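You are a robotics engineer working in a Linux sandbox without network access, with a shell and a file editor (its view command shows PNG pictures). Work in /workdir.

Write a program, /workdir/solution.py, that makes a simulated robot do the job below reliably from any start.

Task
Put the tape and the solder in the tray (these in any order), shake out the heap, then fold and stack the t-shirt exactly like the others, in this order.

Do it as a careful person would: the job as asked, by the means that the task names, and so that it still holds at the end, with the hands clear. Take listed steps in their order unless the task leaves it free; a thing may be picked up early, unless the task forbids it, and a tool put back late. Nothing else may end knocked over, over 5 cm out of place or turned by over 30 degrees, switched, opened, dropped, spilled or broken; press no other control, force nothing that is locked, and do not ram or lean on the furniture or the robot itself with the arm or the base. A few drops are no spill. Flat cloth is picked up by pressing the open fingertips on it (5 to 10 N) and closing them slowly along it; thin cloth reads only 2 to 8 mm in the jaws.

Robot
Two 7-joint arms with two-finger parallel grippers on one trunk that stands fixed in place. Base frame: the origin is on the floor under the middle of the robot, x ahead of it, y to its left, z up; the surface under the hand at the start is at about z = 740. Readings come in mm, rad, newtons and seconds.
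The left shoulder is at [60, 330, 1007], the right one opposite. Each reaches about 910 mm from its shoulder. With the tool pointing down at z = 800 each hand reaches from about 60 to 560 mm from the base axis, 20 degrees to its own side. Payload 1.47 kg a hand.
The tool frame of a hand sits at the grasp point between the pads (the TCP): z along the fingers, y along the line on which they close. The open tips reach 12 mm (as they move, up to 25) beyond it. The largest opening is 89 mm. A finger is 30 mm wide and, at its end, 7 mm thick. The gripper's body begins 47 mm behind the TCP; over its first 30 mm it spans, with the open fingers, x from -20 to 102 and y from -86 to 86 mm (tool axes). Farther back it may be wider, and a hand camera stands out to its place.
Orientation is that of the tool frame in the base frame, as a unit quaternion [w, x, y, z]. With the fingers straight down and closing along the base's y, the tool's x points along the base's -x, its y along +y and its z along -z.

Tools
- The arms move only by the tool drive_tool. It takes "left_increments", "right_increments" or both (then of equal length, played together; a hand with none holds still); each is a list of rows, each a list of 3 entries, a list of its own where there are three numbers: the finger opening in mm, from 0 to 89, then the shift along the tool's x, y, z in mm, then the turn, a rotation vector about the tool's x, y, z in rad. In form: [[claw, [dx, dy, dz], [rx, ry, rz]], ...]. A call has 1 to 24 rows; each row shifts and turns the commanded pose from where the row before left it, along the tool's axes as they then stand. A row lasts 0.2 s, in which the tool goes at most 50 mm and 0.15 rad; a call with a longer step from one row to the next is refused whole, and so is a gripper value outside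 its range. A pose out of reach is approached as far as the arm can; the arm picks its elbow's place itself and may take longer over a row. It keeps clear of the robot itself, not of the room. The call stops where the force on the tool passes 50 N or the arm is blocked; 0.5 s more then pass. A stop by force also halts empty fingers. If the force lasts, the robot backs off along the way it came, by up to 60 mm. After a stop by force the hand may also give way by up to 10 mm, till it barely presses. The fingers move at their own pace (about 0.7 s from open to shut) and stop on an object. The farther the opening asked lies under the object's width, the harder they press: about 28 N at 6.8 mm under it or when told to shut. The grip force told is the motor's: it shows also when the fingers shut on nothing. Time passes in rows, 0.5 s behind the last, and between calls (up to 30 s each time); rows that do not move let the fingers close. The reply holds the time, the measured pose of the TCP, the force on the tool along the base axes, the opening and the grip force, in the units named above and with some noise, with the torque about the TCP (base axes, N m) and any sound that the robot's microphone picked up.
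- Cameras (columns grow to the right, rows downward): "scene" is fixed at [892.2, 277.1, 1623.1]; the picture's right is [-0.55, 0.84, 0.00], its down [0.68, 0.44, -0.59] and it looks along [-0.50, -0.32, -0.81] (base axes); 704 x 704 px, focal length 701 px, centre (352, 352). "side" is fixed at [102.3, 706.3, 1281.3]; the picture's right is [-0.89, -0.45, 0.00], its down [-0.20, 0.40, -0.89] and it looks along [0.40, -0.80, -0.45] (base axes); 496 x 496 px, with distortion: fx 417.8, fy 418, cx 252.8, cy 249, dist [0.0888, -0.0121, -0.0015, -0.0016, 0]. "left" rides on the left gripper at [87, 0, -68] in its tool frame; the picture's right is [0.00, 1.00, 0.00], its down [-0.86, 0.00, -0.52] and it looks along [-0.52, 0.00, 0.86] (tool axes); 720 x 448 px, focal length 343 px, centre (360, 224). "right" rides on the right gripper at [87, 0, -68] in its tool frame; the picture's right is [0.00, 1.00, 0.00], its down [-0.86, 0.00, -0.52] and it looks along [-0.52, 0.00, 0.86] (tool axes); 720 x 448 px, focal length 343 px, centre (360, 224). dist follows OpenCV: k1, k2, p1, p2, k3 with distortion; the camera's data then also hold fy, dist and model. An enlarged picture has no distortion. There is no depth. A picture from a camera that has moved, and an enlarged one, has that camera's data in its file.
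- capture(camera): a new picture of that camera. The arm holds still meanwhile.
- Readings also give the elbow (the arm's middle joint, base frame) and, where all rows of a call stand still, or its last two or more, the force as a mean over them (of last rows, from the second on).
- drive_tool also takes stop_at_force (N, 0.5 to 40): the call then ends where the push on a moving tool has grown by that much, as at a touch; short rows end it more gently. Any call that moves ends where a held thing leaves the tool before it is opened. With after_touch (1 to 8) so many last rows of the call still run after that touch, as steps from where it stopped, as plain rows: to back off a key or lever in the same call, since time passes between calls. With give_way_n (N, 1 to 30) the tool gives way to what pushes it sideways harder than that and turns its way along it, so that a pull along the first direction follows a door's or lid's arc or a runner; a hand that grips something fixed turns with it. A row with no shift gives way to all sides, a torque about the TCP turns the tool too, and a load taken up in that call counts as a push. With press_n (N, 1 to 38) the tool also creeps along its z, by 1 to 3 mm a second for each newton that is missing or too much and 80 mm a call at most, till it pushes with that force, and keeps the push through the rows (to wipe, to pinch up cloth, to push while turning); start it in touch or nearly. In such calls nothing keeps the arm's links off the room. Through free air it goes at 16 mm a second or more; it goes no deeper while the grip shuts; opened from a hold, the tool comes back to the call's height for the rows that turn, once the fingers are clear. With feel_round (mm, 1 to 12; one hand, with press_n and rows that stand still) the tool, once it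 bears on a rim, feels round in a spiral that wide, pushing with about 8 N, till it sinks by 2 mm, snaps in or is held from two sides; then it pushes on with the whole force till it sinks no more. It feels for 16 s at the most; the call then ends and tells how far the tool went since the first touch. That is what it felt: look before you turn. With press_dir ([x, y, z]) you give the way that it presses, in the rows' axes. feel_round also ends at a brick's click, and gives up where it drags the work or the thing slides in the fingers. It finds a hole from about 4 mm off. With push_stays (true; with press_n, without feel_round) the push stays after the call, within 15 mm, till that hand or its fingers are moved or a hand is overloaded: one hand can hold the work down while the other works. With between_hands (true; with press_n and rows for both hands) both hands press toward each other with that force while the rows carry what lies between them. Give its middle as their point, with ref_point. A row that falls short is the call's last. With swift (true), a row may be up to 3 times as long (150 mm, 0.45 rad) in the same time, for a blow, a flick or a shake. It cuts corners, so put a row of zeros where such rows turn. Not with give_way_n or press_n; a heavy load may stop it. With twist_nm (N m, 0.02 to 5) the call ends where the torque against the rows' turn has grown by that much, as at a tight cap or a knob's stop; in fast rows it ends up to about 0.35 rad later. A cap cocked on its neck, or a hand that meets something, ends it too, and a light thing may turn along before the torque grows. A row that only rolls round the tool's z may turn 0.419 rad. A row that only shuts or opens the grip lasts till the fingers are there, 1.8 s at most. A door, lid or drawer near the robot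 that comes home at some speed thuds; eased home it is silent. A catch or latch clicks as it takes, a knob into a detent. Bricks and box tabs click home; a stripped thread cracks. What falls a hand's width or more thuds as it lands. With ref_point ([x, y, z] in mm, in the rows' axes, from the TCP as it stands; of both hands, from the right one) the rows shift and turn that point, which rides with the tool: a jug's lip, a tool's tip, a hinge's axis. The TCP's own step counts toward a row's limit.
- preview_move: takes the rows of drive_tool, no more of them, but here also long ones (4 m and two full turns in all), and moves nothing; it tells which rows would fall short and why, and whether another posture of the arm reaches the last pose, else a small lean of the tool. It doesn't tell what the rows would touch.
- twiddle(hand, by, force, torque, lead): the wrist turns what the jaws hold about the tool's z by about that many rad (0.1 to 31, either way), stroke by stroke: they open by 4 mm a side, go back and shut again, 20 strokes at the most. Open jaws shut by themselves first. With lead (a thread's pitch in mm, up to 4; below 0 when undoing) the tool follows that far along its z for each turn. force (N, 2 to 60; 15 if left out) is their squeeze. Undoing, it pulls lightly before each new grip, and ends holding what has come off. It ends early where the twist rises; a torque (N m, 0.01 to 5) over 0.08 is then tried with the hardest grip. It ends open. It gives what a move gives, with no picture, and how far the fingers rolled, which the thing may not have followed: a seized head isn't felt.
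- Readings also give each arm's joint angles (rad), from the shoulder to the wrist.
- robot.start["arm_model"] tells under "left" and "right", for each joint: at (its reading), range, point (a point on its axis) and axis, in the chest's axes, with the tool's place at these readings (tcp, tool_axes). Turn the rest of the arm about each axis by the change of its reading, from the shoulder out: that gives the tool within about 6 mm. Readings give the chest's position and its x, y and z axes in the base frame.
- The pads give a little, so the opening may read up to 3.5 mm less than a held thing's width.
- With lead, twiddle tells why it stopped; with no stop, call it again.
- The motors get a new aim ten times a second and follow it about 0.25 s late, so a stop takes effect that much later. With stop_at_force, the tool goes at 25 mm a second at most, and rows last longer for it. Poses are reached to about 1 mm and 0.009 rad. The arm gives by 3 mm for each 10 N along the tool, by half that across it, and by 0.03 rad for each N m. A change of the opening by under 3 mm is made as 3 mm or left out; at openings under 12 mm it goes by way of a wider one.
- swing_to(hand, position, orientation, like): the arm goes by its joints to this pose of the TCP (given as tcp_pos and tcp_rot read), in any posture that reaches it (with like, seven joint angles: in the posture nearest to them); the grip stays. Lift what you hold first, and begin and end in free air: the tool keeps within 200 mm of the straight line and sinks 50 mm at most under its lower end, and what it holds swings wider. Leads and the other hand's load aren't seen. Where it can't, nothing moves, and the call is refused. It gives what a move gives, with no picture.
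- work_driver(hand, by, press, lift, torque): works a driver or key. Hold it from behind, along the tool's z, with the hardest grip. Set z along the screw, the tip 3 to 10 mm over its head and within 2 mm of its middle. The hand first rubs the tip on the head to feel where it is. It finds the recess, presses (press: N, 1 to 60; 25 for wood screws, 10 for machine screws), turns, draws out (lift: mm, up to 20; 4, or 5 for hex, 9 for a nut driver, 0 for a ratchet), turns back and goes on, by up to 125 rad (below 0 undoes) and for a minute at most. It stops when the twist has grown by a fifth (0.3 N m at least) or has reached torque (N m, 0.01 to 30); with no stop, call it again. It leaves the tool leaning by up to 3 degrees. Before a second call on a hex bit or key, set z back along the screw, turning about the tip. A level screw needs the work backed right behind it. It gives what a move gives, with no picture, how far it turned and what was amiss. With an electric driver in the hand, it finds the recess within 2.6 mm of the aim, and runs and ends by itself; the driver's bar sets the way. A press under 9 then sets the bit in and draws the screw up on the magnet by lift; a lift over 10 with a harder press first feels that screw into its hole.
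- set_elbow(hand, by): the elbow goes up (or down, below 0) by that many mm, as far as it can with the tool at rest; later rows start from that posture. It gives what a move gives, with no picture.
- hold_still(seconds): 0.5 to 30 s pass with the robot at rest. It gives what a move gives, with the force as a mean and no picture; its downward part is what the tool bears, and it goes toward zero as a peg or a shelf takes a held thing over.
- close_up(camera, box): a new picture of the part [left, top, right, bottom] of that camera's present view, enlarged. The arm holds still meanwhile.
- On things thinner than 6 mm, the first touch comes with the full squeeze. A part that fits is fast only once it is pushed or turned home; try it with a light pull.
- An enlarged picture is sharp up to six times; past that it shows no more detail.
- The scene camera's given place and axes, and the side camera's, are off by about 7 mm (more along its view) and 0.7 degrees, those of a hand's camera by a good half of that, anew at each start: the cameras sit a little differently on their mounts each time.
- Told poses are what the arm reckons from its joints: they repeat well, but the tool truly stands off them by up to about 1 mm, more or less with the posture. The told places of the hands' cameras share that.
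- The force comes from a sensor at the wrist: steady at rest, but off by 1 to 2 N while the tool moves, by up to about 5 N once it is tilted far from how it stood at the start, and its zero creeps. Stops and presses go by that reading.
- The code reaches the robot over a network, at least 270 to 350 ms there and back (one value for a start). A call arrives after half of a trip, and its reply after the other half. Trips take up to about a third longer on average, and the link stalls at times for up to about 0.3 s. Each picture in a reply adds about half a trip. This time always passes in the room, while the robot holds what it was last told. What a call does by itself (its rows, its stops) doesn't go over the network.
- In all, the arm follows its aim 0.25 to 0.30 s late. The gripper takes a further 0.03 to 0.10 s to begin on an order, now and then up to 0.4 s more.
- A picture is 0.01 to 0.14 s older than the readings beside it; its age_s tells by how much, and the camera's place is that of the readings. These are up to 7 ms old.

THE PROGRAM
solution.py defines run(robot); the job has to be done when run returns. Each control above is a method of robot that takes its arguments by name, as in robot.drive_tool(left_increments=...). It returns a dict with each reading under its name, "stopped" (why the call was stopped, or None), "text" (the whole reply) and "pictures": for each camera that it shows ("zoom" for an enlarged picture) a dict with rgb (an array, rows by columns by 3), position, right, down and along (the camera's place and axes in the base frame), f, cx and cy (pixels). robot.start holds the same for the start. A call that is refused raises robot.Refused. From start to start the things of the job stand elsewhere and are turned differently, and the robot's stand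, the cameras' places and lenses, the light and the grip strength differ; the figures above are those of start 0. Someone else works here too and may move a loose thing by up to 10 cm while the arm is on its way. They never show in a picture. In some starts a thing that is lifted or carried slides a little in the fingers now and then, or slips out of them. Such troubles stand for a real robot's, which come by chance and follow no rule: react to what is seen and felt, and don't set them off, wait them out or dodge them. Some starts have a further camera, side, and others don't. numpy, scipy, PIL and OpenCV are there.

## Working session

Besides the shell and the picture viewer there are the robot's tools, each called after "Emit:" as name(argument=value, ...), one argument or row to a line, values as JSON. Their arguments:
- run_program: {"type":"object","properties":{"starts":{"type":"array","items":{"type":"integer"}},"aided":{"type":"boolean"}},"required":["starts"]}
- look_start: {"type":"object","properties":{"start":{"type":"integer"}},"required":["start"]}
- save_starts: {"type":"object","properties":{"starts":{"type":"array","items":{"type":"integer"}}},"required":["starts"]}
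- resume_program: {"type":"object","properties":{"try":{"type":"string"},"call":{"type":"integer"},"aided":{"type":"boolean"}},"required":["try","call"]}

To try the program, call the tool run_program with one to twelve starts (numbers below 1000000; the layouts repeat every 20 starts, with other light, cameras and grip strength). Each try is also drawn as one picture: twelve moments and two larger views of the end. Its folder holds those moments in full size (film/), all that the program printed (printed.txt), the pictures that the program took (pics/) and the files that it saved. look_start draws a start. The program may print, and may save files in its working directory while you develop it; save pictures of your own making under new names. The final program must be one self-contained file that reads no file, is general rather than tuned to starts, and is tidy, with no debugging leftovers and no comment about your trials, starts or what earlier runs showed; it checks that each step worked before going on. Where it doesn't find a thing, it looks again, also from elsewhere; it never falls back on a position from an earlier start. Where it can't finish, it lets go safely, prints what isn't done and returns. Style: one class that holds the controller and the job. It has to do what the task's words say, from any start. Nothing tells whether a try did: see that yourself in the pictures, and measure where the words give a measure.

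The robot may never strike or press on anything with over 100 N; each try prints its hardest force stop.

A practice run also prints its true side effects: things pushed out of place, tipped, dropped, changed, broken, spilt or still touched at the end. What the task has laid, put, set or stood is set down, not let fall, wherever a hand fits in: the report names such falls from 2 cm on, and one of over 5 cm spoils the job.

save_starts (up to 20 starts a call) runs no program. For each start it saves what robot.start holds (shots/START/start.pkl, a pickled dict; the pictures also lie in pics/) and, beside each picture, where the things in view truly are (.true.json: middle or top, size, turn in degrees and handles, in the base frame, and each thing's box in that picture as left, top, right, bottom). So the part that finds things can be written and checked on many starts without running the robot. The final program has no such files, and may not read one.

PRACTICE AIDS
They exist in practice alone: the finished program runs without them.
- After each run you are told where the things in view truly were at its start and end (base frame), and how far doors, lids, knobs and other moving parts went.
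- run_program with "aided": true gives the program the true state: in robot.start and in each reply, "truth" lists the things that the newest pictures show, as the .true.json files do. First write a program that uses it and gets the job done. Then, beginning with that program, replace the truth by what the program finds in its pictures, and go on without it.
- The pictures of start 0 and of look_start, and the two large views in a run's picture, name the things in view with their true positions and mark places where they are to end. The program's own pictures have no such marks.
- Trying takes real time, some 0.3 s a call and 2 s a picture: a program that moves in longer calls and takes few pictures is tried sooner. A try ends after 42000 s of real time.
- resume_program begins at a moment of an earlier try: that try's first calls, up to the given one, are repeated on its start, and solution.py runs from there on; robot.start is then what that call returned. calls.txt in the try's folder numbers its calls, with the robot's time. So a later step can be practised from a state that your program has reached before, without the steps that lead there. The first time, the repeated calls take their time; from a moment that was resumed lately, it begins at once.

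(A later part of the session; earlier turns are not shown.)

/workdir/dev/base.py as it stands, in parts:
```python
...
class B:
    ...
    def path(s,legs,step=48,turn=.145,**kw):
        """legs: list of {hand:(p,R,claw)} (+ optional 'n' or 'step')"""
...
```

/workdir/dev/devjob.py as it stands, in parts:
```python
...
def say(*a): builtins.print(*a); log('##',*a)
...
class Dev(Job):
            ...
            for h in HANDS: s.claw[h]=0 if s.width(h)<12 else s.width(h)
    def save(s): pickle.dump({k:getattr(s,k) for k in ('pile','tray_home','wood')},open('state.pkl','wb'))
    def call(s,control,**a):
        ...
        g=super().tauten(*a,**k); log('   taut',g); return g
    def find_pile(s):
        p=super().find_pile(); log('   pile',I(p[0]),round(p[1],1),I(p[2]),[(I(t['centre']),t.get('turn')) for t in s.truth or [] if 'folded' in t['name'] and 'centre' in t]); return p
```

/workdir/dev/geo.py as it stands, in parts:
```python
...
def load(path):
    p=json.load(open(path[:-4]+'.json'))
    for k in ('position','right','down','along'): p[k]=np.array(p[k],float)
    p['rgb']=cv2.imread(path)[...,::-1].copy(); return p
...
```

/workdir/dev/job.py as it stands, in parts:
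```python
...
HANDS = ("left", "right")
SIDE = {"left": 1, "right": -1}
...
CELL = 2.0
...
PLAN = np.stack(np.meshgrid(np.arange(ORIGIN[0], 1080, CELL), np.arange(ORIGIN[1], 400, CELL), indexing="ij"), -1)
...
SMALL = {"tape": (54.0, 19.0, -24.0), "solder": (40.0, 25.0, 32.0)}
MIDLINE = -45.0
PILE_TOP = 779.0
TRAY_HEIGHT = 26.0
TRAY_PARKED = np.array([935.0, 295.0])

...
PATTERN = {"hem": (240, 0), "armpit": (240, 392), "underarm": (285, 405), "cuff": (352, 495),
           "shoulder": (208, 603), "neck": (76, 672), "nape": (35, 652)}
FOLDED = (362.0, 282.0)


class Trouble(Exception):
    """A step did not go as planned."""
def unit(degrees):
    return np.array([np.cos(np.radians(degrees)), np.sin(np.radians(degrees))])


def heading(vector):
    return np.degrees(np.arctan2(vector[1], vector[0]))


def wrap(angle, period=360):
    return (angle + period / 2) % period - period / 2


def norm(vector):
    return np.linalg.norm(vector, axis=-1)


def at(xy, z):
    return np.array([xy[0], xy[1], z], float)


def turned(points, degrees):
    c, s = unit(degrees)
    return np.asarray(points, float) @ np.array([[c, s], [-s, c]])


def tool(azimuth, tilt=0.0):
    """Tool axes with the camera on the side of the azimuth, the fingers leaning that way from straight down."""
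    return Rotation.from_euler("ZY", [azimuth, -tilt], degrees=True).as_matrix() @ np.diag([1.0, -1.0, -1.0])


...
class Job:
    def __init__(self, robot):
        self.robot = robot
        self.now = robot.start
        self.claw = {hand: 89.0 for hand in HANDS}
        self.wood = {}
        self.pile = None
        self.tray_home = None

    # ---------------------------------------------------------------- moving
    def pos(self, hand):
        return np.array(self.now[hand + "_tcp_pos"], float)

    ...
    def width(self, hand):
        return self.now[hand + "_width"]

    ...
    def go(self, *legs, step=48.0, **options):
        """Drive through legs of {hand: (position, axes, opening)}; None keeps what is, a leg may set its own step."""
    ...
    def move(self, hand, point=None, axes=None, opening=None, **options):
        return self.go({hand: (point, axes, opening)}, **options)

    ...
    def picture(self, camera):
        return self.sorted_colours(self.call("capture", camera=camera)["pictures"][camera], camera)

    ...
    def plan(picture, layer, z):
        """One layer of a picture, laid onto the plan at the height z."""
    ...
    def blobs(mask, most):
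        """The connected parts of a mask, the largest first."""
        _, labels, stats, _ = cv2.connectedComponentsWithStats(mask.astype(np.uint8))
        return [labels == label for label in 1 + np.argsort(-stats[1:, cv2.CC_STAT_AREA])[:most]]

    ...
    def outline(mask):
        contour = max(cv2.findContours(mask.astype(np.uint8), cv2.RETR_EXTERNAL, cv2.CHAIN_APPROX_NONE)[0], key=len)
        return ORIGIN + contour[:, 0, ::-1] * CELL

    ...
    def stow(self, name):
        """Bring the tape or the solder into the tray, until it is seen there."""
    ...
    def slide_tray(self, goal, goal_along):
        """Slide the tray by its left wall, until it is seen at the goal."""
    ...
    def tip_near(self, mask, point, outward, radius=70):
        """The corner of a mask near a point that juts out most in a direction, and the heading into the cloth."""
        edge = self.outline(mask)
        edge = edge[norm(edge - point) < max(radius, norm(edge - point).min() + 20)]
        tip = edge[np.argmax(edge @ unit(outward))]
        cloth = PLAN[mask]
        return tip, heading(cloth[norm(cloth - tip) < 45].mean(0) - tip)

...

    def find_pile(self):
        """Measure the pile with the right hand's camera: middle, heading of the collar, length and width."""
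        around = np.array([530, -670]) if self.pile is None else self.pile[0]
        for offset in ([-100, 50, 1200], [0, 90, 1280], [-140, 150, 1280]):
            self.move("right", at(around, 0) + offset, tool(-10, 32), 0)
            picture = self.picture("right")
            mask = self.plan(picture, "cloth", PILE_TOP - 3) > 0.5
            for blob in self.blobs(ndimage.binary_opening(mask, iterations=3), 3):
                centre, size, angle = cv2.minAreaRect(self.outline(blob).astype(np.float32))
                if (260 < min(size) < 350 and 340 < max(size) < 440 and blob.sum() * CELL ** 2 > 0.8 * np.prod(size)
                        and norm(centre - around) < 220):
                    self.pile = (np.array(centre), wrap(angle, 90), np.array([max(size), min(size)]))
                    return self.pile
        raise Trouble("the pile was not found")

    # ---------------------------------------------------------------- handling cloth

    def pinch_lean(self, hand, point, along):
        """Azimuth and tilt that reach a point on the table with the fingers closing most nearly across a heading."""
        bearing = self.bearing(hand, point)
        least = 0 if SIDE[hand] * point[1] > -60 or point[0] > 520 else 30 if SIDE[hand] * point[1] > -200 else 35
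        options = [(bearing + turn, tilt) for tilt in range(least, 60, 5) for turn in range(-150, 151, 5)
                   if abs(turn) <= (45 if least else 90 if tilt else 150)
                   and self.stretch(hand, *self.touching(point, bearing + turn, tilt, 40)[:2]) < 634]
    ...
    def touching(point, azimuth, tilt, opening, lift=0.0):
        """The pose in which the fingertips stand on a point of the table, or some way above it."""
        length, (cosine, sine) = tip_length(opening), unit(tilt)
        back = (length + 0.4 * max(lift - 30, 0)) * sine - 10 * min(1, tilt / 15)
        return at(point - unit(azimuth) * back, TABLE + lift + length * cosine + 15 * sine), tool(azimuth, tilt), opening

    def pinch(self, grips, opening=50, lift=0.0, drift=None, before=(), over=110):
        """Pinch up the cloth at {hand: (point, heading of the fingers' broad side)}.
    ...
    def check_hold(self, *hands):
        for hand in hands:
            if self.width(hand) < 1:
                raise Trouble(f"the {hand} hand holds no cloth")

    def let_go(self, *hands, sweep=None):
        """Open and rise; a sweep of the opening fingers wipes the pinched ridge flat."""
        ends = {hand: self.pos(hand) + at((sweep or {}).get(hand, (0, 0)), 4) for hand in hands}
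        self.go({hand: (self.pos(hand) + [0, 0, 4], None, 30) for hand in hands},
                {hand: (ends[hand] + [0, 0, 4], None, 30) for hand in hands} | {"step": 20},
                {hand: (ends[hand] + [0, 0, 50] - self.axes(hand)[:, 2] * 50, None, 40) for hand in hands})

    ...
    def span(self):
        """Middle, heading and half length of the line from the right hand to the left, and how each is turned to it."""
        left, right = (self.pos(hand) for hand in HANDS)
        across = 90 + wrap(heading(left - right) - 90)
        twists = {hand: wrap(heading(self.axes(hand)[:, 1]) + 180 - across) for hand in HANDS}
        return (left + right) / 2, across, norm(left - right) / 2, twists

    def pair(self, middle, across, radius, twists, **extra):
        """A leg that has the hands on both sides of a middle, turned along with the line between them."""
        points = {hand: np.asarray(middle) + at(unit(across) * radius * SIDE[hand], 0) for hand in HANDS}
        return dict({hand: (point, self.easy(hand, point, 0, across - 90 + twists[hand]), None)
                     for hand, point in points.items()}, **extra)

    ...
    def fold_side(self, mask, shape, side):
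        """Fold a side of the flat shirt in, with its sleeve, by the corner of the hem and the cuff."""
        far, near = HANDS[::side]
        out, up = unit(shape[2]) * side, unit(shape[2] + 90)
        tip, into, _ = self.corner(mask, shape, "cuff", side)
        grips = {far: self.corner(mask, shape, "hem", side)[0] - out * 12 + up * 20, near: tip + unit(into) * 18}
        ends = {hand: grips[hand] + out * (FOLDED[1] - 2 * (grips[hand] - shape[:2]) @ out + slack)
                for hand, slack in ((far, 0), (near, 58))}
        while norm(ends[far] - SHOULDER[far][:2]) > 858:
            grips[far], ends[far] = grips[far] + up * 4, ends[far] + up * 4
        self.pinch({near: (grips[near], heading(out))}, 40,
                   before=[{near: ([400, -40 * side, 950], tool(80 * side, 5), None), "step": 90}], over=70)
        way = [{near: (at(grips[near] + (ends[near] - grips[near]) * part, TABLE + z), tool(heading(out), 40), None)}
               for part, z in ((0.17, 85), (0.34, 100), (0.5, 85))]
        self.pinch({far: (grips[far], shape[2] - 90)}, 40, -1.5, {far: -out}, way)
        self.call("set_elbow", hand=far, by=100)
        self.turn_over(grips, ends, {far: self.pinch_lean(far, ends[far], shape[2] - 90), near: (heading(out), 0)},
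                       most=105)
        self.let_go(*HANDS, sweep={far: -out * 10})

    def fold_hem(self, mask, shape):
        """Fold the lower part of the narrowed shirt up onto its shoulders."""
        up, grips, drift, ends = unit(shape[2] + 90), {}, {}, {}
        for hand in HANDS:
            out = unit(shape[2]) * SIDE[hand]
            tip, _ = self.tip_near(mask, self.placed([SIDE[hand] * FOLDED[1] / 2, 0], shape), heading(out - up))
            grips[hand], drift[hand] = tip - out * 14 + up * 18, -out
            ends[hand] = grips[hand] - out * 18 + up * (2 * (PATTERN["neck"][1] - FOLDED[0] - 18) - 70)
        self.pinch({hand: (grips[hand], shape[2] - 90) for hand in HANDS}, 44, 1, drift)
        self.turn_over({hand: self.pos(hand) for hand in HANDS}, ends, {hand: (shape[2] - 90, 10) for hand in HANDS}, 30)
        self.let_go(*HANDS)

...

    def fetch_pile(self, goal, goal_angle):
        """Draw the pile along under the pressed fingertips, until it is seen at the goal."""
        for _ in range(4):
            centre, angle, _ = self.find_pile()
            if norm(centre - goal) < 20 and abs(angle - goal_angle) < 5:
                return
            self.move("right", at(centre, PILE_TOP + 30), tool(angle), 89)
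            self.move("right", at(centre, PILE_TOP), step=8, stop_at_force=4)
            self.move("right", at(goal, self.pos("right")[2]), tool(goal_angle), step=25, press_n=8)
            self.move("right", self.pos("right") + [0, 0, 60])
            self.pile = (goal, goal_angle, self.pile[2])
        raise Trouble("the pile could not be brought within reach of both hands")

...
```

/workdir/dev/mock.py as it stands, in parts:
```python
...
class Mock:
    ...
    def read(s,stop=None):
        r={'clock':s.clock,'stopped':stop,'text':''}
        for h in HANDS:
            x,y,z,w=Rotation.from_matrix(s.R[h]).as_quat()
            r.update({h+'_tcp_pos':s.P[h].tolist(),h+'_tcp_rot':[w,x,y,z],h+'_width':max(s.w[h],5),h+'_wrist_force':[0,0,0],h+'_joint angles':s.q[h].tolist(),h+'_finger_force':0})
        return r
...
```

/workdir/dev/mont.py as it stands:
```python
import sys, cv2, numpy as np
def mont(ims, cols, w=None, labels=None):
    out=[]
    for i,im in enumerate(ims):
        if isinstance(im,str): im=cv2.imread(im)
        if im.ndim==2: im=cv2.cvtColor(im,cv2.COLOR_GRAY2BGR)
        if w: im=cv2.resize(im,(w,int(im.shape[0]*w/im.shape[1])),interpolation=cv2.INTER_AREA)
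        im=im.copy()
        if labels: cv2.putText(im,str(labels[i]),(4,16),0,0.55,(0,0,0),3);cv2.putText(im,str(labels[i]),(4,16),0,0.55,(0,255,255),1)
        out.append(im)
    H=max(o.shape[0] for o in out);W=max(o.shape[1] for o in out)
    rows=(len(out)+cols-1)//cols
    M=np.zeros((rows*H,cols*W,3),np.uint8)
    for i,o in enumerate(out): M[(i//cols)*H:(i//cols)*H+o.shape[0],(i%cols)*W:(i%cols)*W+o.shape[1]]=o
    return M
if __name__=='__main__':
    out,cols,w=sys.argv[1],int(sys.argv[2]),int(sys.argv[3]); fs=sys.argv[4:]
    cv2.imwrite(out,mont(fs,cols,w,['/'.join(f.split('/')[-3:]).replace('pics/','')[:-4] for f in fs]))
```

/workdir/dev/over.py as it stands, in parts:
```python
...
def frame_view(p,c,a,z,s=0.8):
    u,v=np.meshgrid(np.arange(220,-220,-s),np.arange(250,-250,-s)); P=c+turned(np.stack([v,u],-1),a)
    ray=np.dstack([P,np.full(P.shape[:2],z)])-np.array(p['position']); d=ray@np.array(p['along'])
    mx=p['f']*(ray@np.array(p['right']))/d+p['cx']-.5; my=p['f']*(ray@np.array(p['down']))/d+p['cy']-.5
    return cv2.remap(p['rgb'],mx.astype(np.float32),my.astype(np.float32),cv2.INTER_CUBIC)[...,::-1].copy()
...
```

View /workdir/view/a.png

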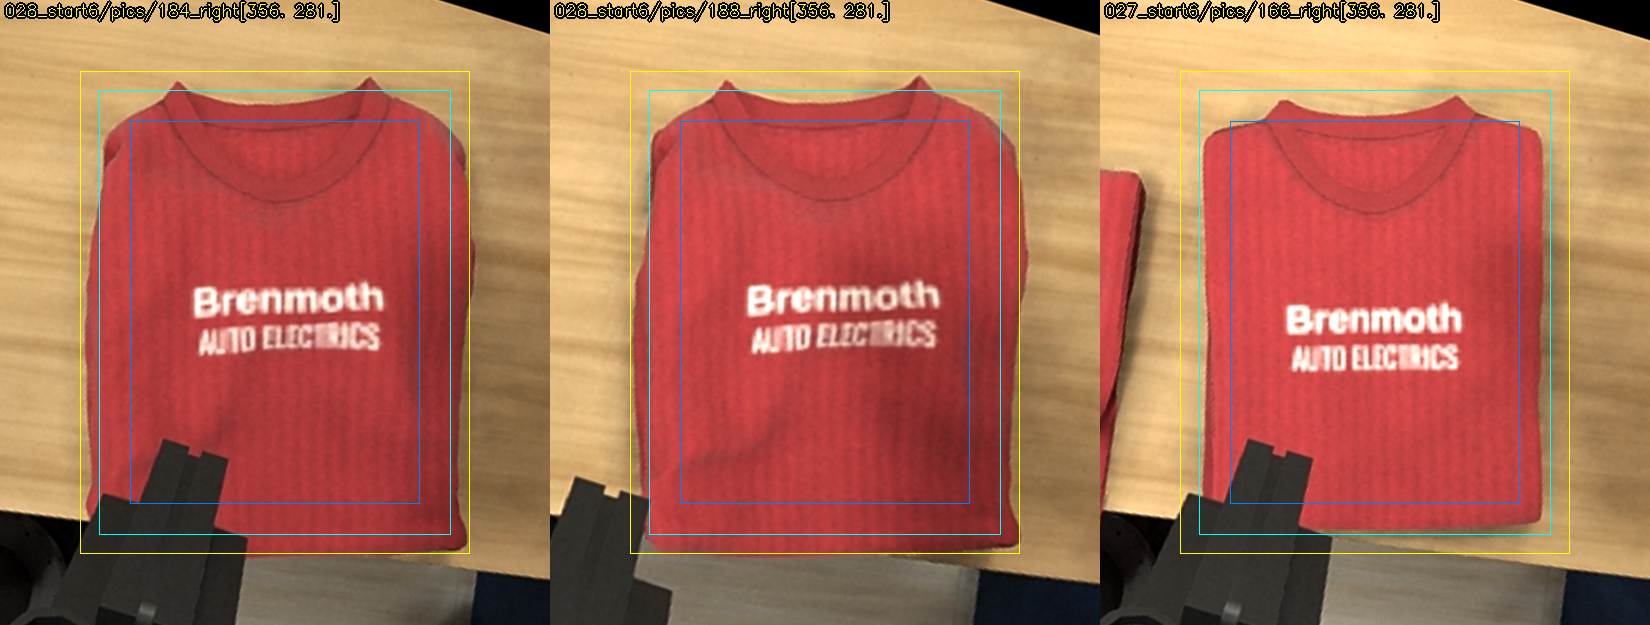

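```bash
cd /workdir; cp dev/job.py dev/job_v2.py; python3 - <<'E'
import re
s=open('dev/job.py').read()
def sub(a,b):
    global s
    assert s.count(a)==1,(a,s.count(a)); s=s.replace(a,b)
sub("MIDLINE = -45.0","MIDLINE = -15.0")
sub("np.array([935.0, 295.0])","np.array([935.0, 315.0])")
sub("FOLDED = (362.0, 282.0)\n","FOLDED = (360.0, 282.0)\n# Folds are round and spread, so they are aimed this much inside the finished size.\nSPREAD = (10.0, 16.0)\n")
sub("        self.tray_home = None\n","        self.pile_home = None\n        self.tray_home = None\n")
# pile vision
i=s.index("    def find_pile(self):"); k=s.index("    # ---------------------------------------------------------------- handling cloth")
s=s[:i]+'''    def find_pile(self, z=PILE_TOP - 10):
        """Measure the pile from above, at the height of its outline: middle, heading of the collar, length and width."""
        around = np.array([530, -670]) if self.pile is None else self.pile[0]
        for offset in ([-45, 0, 1210], [-120, 0, 1280], [-45, 0, 1300], [-140, 150, 1280]):
            self.move("right", at(around, 0) + offset, tool(0, 32), 89, step=90, swift=True)
            mask = self.plan(self.picture("right"), "cloth", z) > 0.5
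            for blob in self.blobs(ndimage.binary_opening(mask, iterations=3), 3):
                blob = ndimage.binary_fill_holes(blob)
                centre, size, angle = cv2.minAreaRect(self.outline(blob).astype(np.float32))
                if (260 < min(size) < 350 and 340 < max(size) < 440 and blob.sum() * CELL ** 2 > 0.78 * np.prod(size)
                        and norm(centre - around) < 220):
                    self.pile = (np.array(centre), wrap(angle, 90), np.array([max(size), min(size)]))
                    return self.pile
        raise Trouble("the pile was not found")

'''+s[k:]
sub("out * (FOLDED[1] - 2 * (grips","out * (FOLDED[1] - SPREAD[1] - 2 * (grips")
sub('(2 * (PATTERN["neck"][1] - FOLDED[0] - 18) - 70)','(2 * (PATTERN["neck"][1] - FOLDED[0] + SPREAD[0]) - 106)')
i=s.index("    def fetch_pile(self"); 
s=s[:i]+'''    def fetch_pile(self, goal):
        """Draw the pile along under the pressed fingertips, until it is seen near the goal."""
        for _ in range(4):
            centre, angle, size = self.find_pile()
            self.pile_home = self.pile_home or (centre, angle)
            if norm(centre - goal) < 30:
                return
            end, end_angle = goal + (goal - centre) / norm(goal - centre) * 20, np.clip(angle, -2, 6)
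            self.move("right", at(centre, PILE_TOP + 30), tool(angle), 89)
            self.move("right", at(centre, PILE_TOP), step=8, stop_at_force=4)
            low = self.pos("right")[2] - 3
            self.go({"right": (at(centre, low), None, None)}, {"right": (at(end, low), tool(end_angle), None)},
                    step=25, press_n=10)
            self.move("right", self.pos("right") + [0, 0, 60])
            self.pile = (goal, end_angle, size)
        raise Trouble("the pile could not be brought within reach of both hands")

    def return_pile(self):
        """Push the pile by its lowest shirt, with both fingertips, until it is seen where it was."""
        home, home_angle = self.pile_home
        for _ in range(5):
            centre, angle, size = self.find_pile(PILE_TOP + 5)
            way = home - centre
            if norm(way) < 25:
                return
            slant = wrap(heading(way) - angle, 90)
            inward = heading(way) - slant
            depth = FOLDED[int(abs(wrap(inward - angle, 180)) > 45)] / 2
            end = home - way / norm(way) * (70 if norm(way) > 150 else 5)
            turn = np.clip(home_angle - angle, -norm(way) / 25, norm(way) / 25)

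            def behind(middle, turn, gap, lift):
                point = middle - turned([depth + 24 + gap, depth * np.tan(np.radians(slant))], inward + turn)
                return {"right": self.touching(point, inward + turn, 28, 80, lift)}

            self.go(behind(centre, 0, 35, 150), behind(centre, 0, 35, 18))
            self.go(behind(centre, 0, 35, -8), step=8, stop_at_force=3)
            lift = self.pos("right")[2] - behind(centre, 0, 35, 0)["right"][0][2] + 3
            self.go(behind(centre, 0, 0, lift), behind(end, turn, 0, lift), behind(end, turn, 35, lift),
                    dict(behind(end, turn, 35, 150), step=48), step=22)
            self.pile = (end, angle + turn, size)
        raise Trouble("the pile is not back in its place")

    def stack(self, mask):
        """Hang the folded shirt by its fold and lay it onto the pile, the collar first."""
        middle = PLAN[mask].mean(0)
        tips = [self.tip_near(mask, middle + [170, 140 * SIDE[hand]], 45 * SIDE[hand], 120)[0] for hand in HANDS]
        across = heading(tips[0] - tips[1])
        back = unit(across + 90)
        self.pinch({hand: (tip + back * 14 - unit(across) * SIDE[hand] * 22, across + 180) for hand, tip in zip(HANDS, tips)},
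                   60, 4, {hand: back for hand in HANDS})
        start, across, radius, twists = self.span()
        centre, angle, _ = self.pile
        end = centre - unit(angle) * (FOLDED[0] / 2 - 29)
        legs = [self.pair(start + [-40, 0, 150], across, radius, twists),
                self.pair(at(start[:2] - [20, 0], PILE_TOP + 420), across, radius + 2, twists)]
        for out, height, step in ((335, 410, 36), (335, 360, 12), (280, 315, 20), (185, 222, 25), (85, 125, 25), (0, 45, 25)):
            legs.append(self.pair(at(end + unit(angle) * out, PILE_TOP + height), angle + 90, radius + 2, twists, step=step))
        self.go(*legs)
        self.check_hold(*HANDS)
        self.let_go(*HANDS)
'''
open('dev/job.py','w').write(s)
d=open('dev/devjob.py').read()
d=d.replace("def find_pile(s):\n        p=super().find_pile()","def find_pile(s,*a):\n        p=super().find_pile(*a)").replace("('pile','tray_home','wood')","('pile','pile_home','tray_home','wood')")
open('dev/devjob.py','w').write(d)
E
cat > solution.py <<'E'
import sys; sys.path.insert(0,'/workdir/dev')
from devjob import *
def run(robot):
    j=Dev(robot,'028_start6'); j.pile_home=(np.array([535.,-670]),13.4); j.claw={'left':0,'right':0}
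    try:
        j.return_pile()
        j.picture('scene')
        j.slide_tray(*j.tray_home)
        j.stow('tape'); j.stow('solder')
    except Trouble as t:
        say('TROUBLE',t); j.picture('scene')
E
tail -4 runs/028_start6/calls.txt
```

```text
145 323.8 s drive_tool
146 324.2 s capture
147 326.8 s drive_tool
148 327.2 s capture
```

Emit:
resume_program(
  try="028_start6",
  call=147,
  aided=true,
)

```text
start 6: the program ran to its end; ended at 386 s after 31 calls; force stops 0; side effects: none; picture: runs/029_start6/film.png
truly, at the start (base frame, mm): tape middle [348.0, -52.0, 749.0], turned -59.0 degrees; tray top [418.0, 139.0, 744.0], turned -67.0 degrees; solder middle [367.0, -414.0, 752.0], turned 96.0 degrees; red t-shirt middle [646.0, -219.0, 779.0], its own corners (two of the hem, then the upper outer ends) [[518.0, -214.0, 742.0], [658.0, -184.0, 741.0], [543.0, -326.0, 742.0], [561.0, -151.0, 741.0]], the middle of its top edge [781.0, -251.0, 744.0], 13% lying open; tray middle [418.0, 139.0, 753.0], turned -67.0 degrees
truly, at the end (base frame, mm): tape middle [431.0, 115.0, 753.0], turned -58.0 degrees; tray top [419.0, 144.0, 744.0], turned -67.0 degrees; solder middle [418.0, 167.0, 756.0], turned 96.0 degrees; red t-shirt middle [516.0, -670.0, 793.0], its own corners (two of the hem, then the upper outer ends) [[594.0, -530.0, 782.0], [652.0, -733.0, 785.0], [615.0, -685.0, 786.0], [572.0, -617.0, 789.0]], the middle of its top edge [704.0, -614.0, 781.0], 32% lying open; tray middle [419.0, 144.0, 753.0], turned -67.0 degrees
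```

```bash
cd /workdir; cut -c1-190 runs/029_start6/log.txt; python3 dev/mont.py view/a.png 2 700 $(ls runs/029_start6/pics/*_right.png | head -3) runs/029_start6/pics/*scene.png
```

```text
1 find_pile/find_pile 3 r1(+1) c329.1  r[435,-408,1211] w88.8 F[0,0,0] q[0.2,-0.7,-0.3,2.1,-0.2,1.1,-0.0] 
2 capture {'camera': 'right'} +1
     {'top_z': 820.0, 'own_corners': [[552, -278, 782], [579, -488, 785], [550, -435, 785], [517, -362, 789]], 'lies_open': 0.31, 'neck': [649, -378, 781]}
   pile [477, -405] 6.5 [388, 308] [([485, -401, 769], None)]
3 run/return_pile 14 r5(+3) c334.1  r[440,-210,780] w80.0 F[0,0,0] q[-0.2,0.3,0.7,2.3,-0.8,1.0,2.6] 
4 run/return_pile 4 r7(+1) c336.1 stopped in row 4 (right hand): the force on the tool changed by as much as was a r[442,-210,761] w80.0 F[0,0,1] q[-0.1,0.4,0.6,2.3,-0.9,1.0,2.6] 
5 run/return_pile 18 r38(+31) c340.6  r[454,-390,911] w80.0 F[1,0,0] q[-0.4,-0.2,0.5,2.5,-0.5,0.8,1.7] 
6 find_pile/find_pile 5 r39(+2) c342.6  r[476,-602,1212] w88.8 F[0,0,0] q[0.1,-0.3,-0.7,1.8,0.1,1.1,-0.6] 
7 capture {'camera': 'right'} +1
     {'top_z': 819.0, 'own_corners': [[570, -463, 782], [617, -669, 785], [583, -619, 786], [544, -549, 789]], 'lies_open': 0.32, 'neck': [676, -553, 781]}
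   pile [509, -597] 12.8 [383, 312] [([516, -591, 769], None)]
8 run/return_pile 13 r42(+3) c346.8  r[448,-407,778] w80.0 F[0,0,0] q[-0.6,0.2,0.5,2.5,-1.1,0.6,2.2] 
9 run/return_pile 4 r43(+1) c348.8 stopped in row 4 (right hand): the force on the tool changed by as much as was a r[450,-409,761] w80.0 F[0,0,1] q[-0.6,0.2,0.5,2.5,-1.2,0.6,2.3] 
10 run/return_pile 12 r60(+17) c352.1  r[465,-454,910] w80.0 F[0,0,0] q[-0.6,-0.2,0.5,2.5,-0.6,0.7,1.6] 
11 find_pile/find_pile 5 r62(+2) c354.8  r[488,-665,1209] w88.8 F[0,0,0] q[-0.2,-0.1,-0.6,1.6,0.4,1.2,-0.9] 
12 capture {'camera': 'right'} +1
     {'top_z': 819.0, 'own_corners': [[594, -530, 782], [652, -733, 785], [615, -685, 786], [572, -617, 789]], 'lies_open': 0.32, 'neck': [704, -614, 781]}
   pile [540, -666] 15.8 [382, 310] [([547, -660, 769], None)]
13 capture {'camera': 'scene'} +1
14 capture {'camera': 'left'} +1
15 slide_tray/find_tray 12 r66(+2) c360.6  l[866,300,960] w88.8 F[0,-1,-1] q[0.3,0.9,-0.5,1.1,0.5,0.6,-0.3] 
16 capture {'camera': 'left'} +1
17 run/slide_tray 4 r68(+1) c362.9  l[899,358,805] w23.6 F[0,0,-1] q[0.1,1.2,-0.3,0.9,0.6,0.4,-0.3] 
18 run/slide_tray 3 r69(+1) c365.0  l[900,359,775] w23.6 F[0,0,0] q[0.1,1.3,-0.3,0.8,0.6,0.3,-0.3] 
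19 run/slide_tray 1 r70(+1) c366.5  l[900,359,775] w2.8 F[-1,-1,1] q[0.1,1.3,-0.3,0.8,0.6,0.3,-0.3] 
20 run/slide_tray 21 r76(+7) c371.5  l[362,190,775] w2.8 F[2,0,4] q[0.4,0.5,0.7,2.7,1.5,-1.0,-0.1] 
21 run/slide_tray 1 r78(+2) c374.2  l[363,190,774] w20.0 F[0,0,-1] q[0.4,0.5,0.7,2.7,1.5,-1.0,-0.1] 
22 run/slide_tray 3 r79(+1) c375.7  l[297,161,857] w20.0 F[0,0,-1] q[0.4,0.2,1.0,2.7,2.0,-1.0,-0.4] 
23 capture {'camera': 'left'} +1
24 slide_tray/find_tray 7 r81(+1) c378.6  l[362,175,960] w88.8 F[0,0,0] q[1.0,-0.4,-0.3,2.4,2.7,-0.6,-2.7] 
25 capture {'camera': 'left'} +0
26 run/stow 11 r83(+2) c382.3  r[400,-201,1119] w88.8 F[0,0,0] q[-0.0,-0.8,0.3,2.4,0.2,1.1,0.0] 
27 capture {'camera': 'right'} +1
28 capture {'camera': 'right'} +1
29 run/stow 1 r85(+1) c384.5  r[401,-199,1121] w88.8 F[0,0,0] q[-0.0,-0.8,0.3,2.4,0.2,1.1,0.0] 
30 capture {'camera': 'right'} +1
31 capture {'camera': 'right'} +1
```

View /workdir/view/a.png

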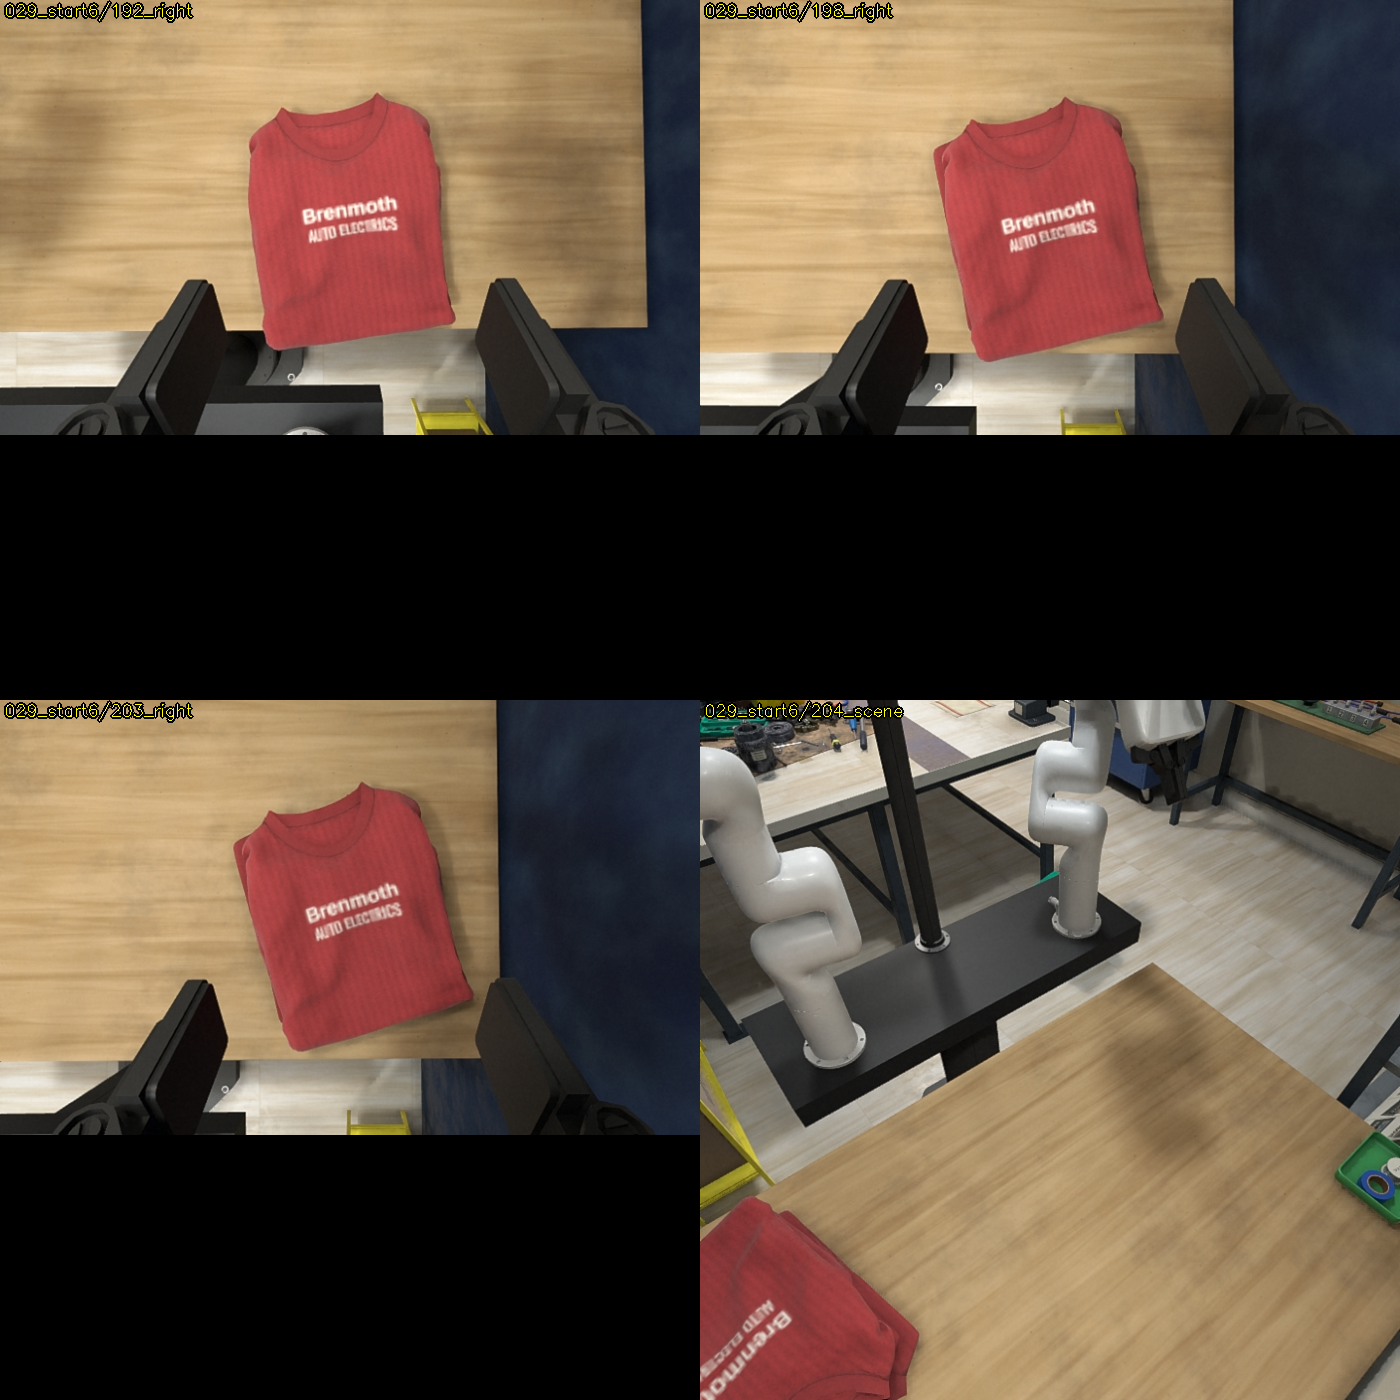

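```bash
cd /workdir; python3 - <<'E'
import sys; sys.path.insert(0,'dev')
from over import *
ims=[]
for f,c,a in (('029_start6/pics/192_right',(485,-401),7.5),('029_start6/pics/198_right',(516,-591),13.4),('029_start6/pics/203_right',(547,-660),16)):
    p=load(f'runs/{f}.png'); im=frame_view(p,np.array(c,float),a,775); im=np.clip((im/255.)**1.15*330,0,255).astype(np.uint8)
    h=np.array([178,140.5]); cv2.rectangle(im,(int((220-h[1])/.8),int((250-h[0])/.8)),(int((220+h[1])/.8),int((250+h[0])/.8)),(255,255,0),1); ims.append(im)
sc=cv2.imread('runs/029_start6/pics/204_scene.png')[470:,:260]; ims.append(cv2.resize(sc,(550,495),interpolation=cv2.INTER_CUBIC))
cv2.imwrite('view/a.png',mont(ims,2,None,['a','b','c','d']))
E
ls runs/029_start6/pics | head -20; cat runs/029_start6/pics/203_right.json | head -c 600
```

```text
192_right.json
192_right.png
198_right.json
198_right.png
203_right.json
203_right.png
204_scene.json
204_scene.png
205_left.json
205_left.png
207_left.json
207_left.png
215_left.json
215_left.png
217_left.json
217_left.png
219_right.json
219_right.png
220_right.json
220_right.png
{"position": [526.2, -664.7, 1311.6], "right": [-0.0052, -1.0, -0.002], "down": [-0.9999, 0.0052, -0.0105], "along": [0.0106, 0.002, -0.9999], "f": 342.8, "cx": 360.0, "cy": 224.0, "age_s": 0.1}
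```

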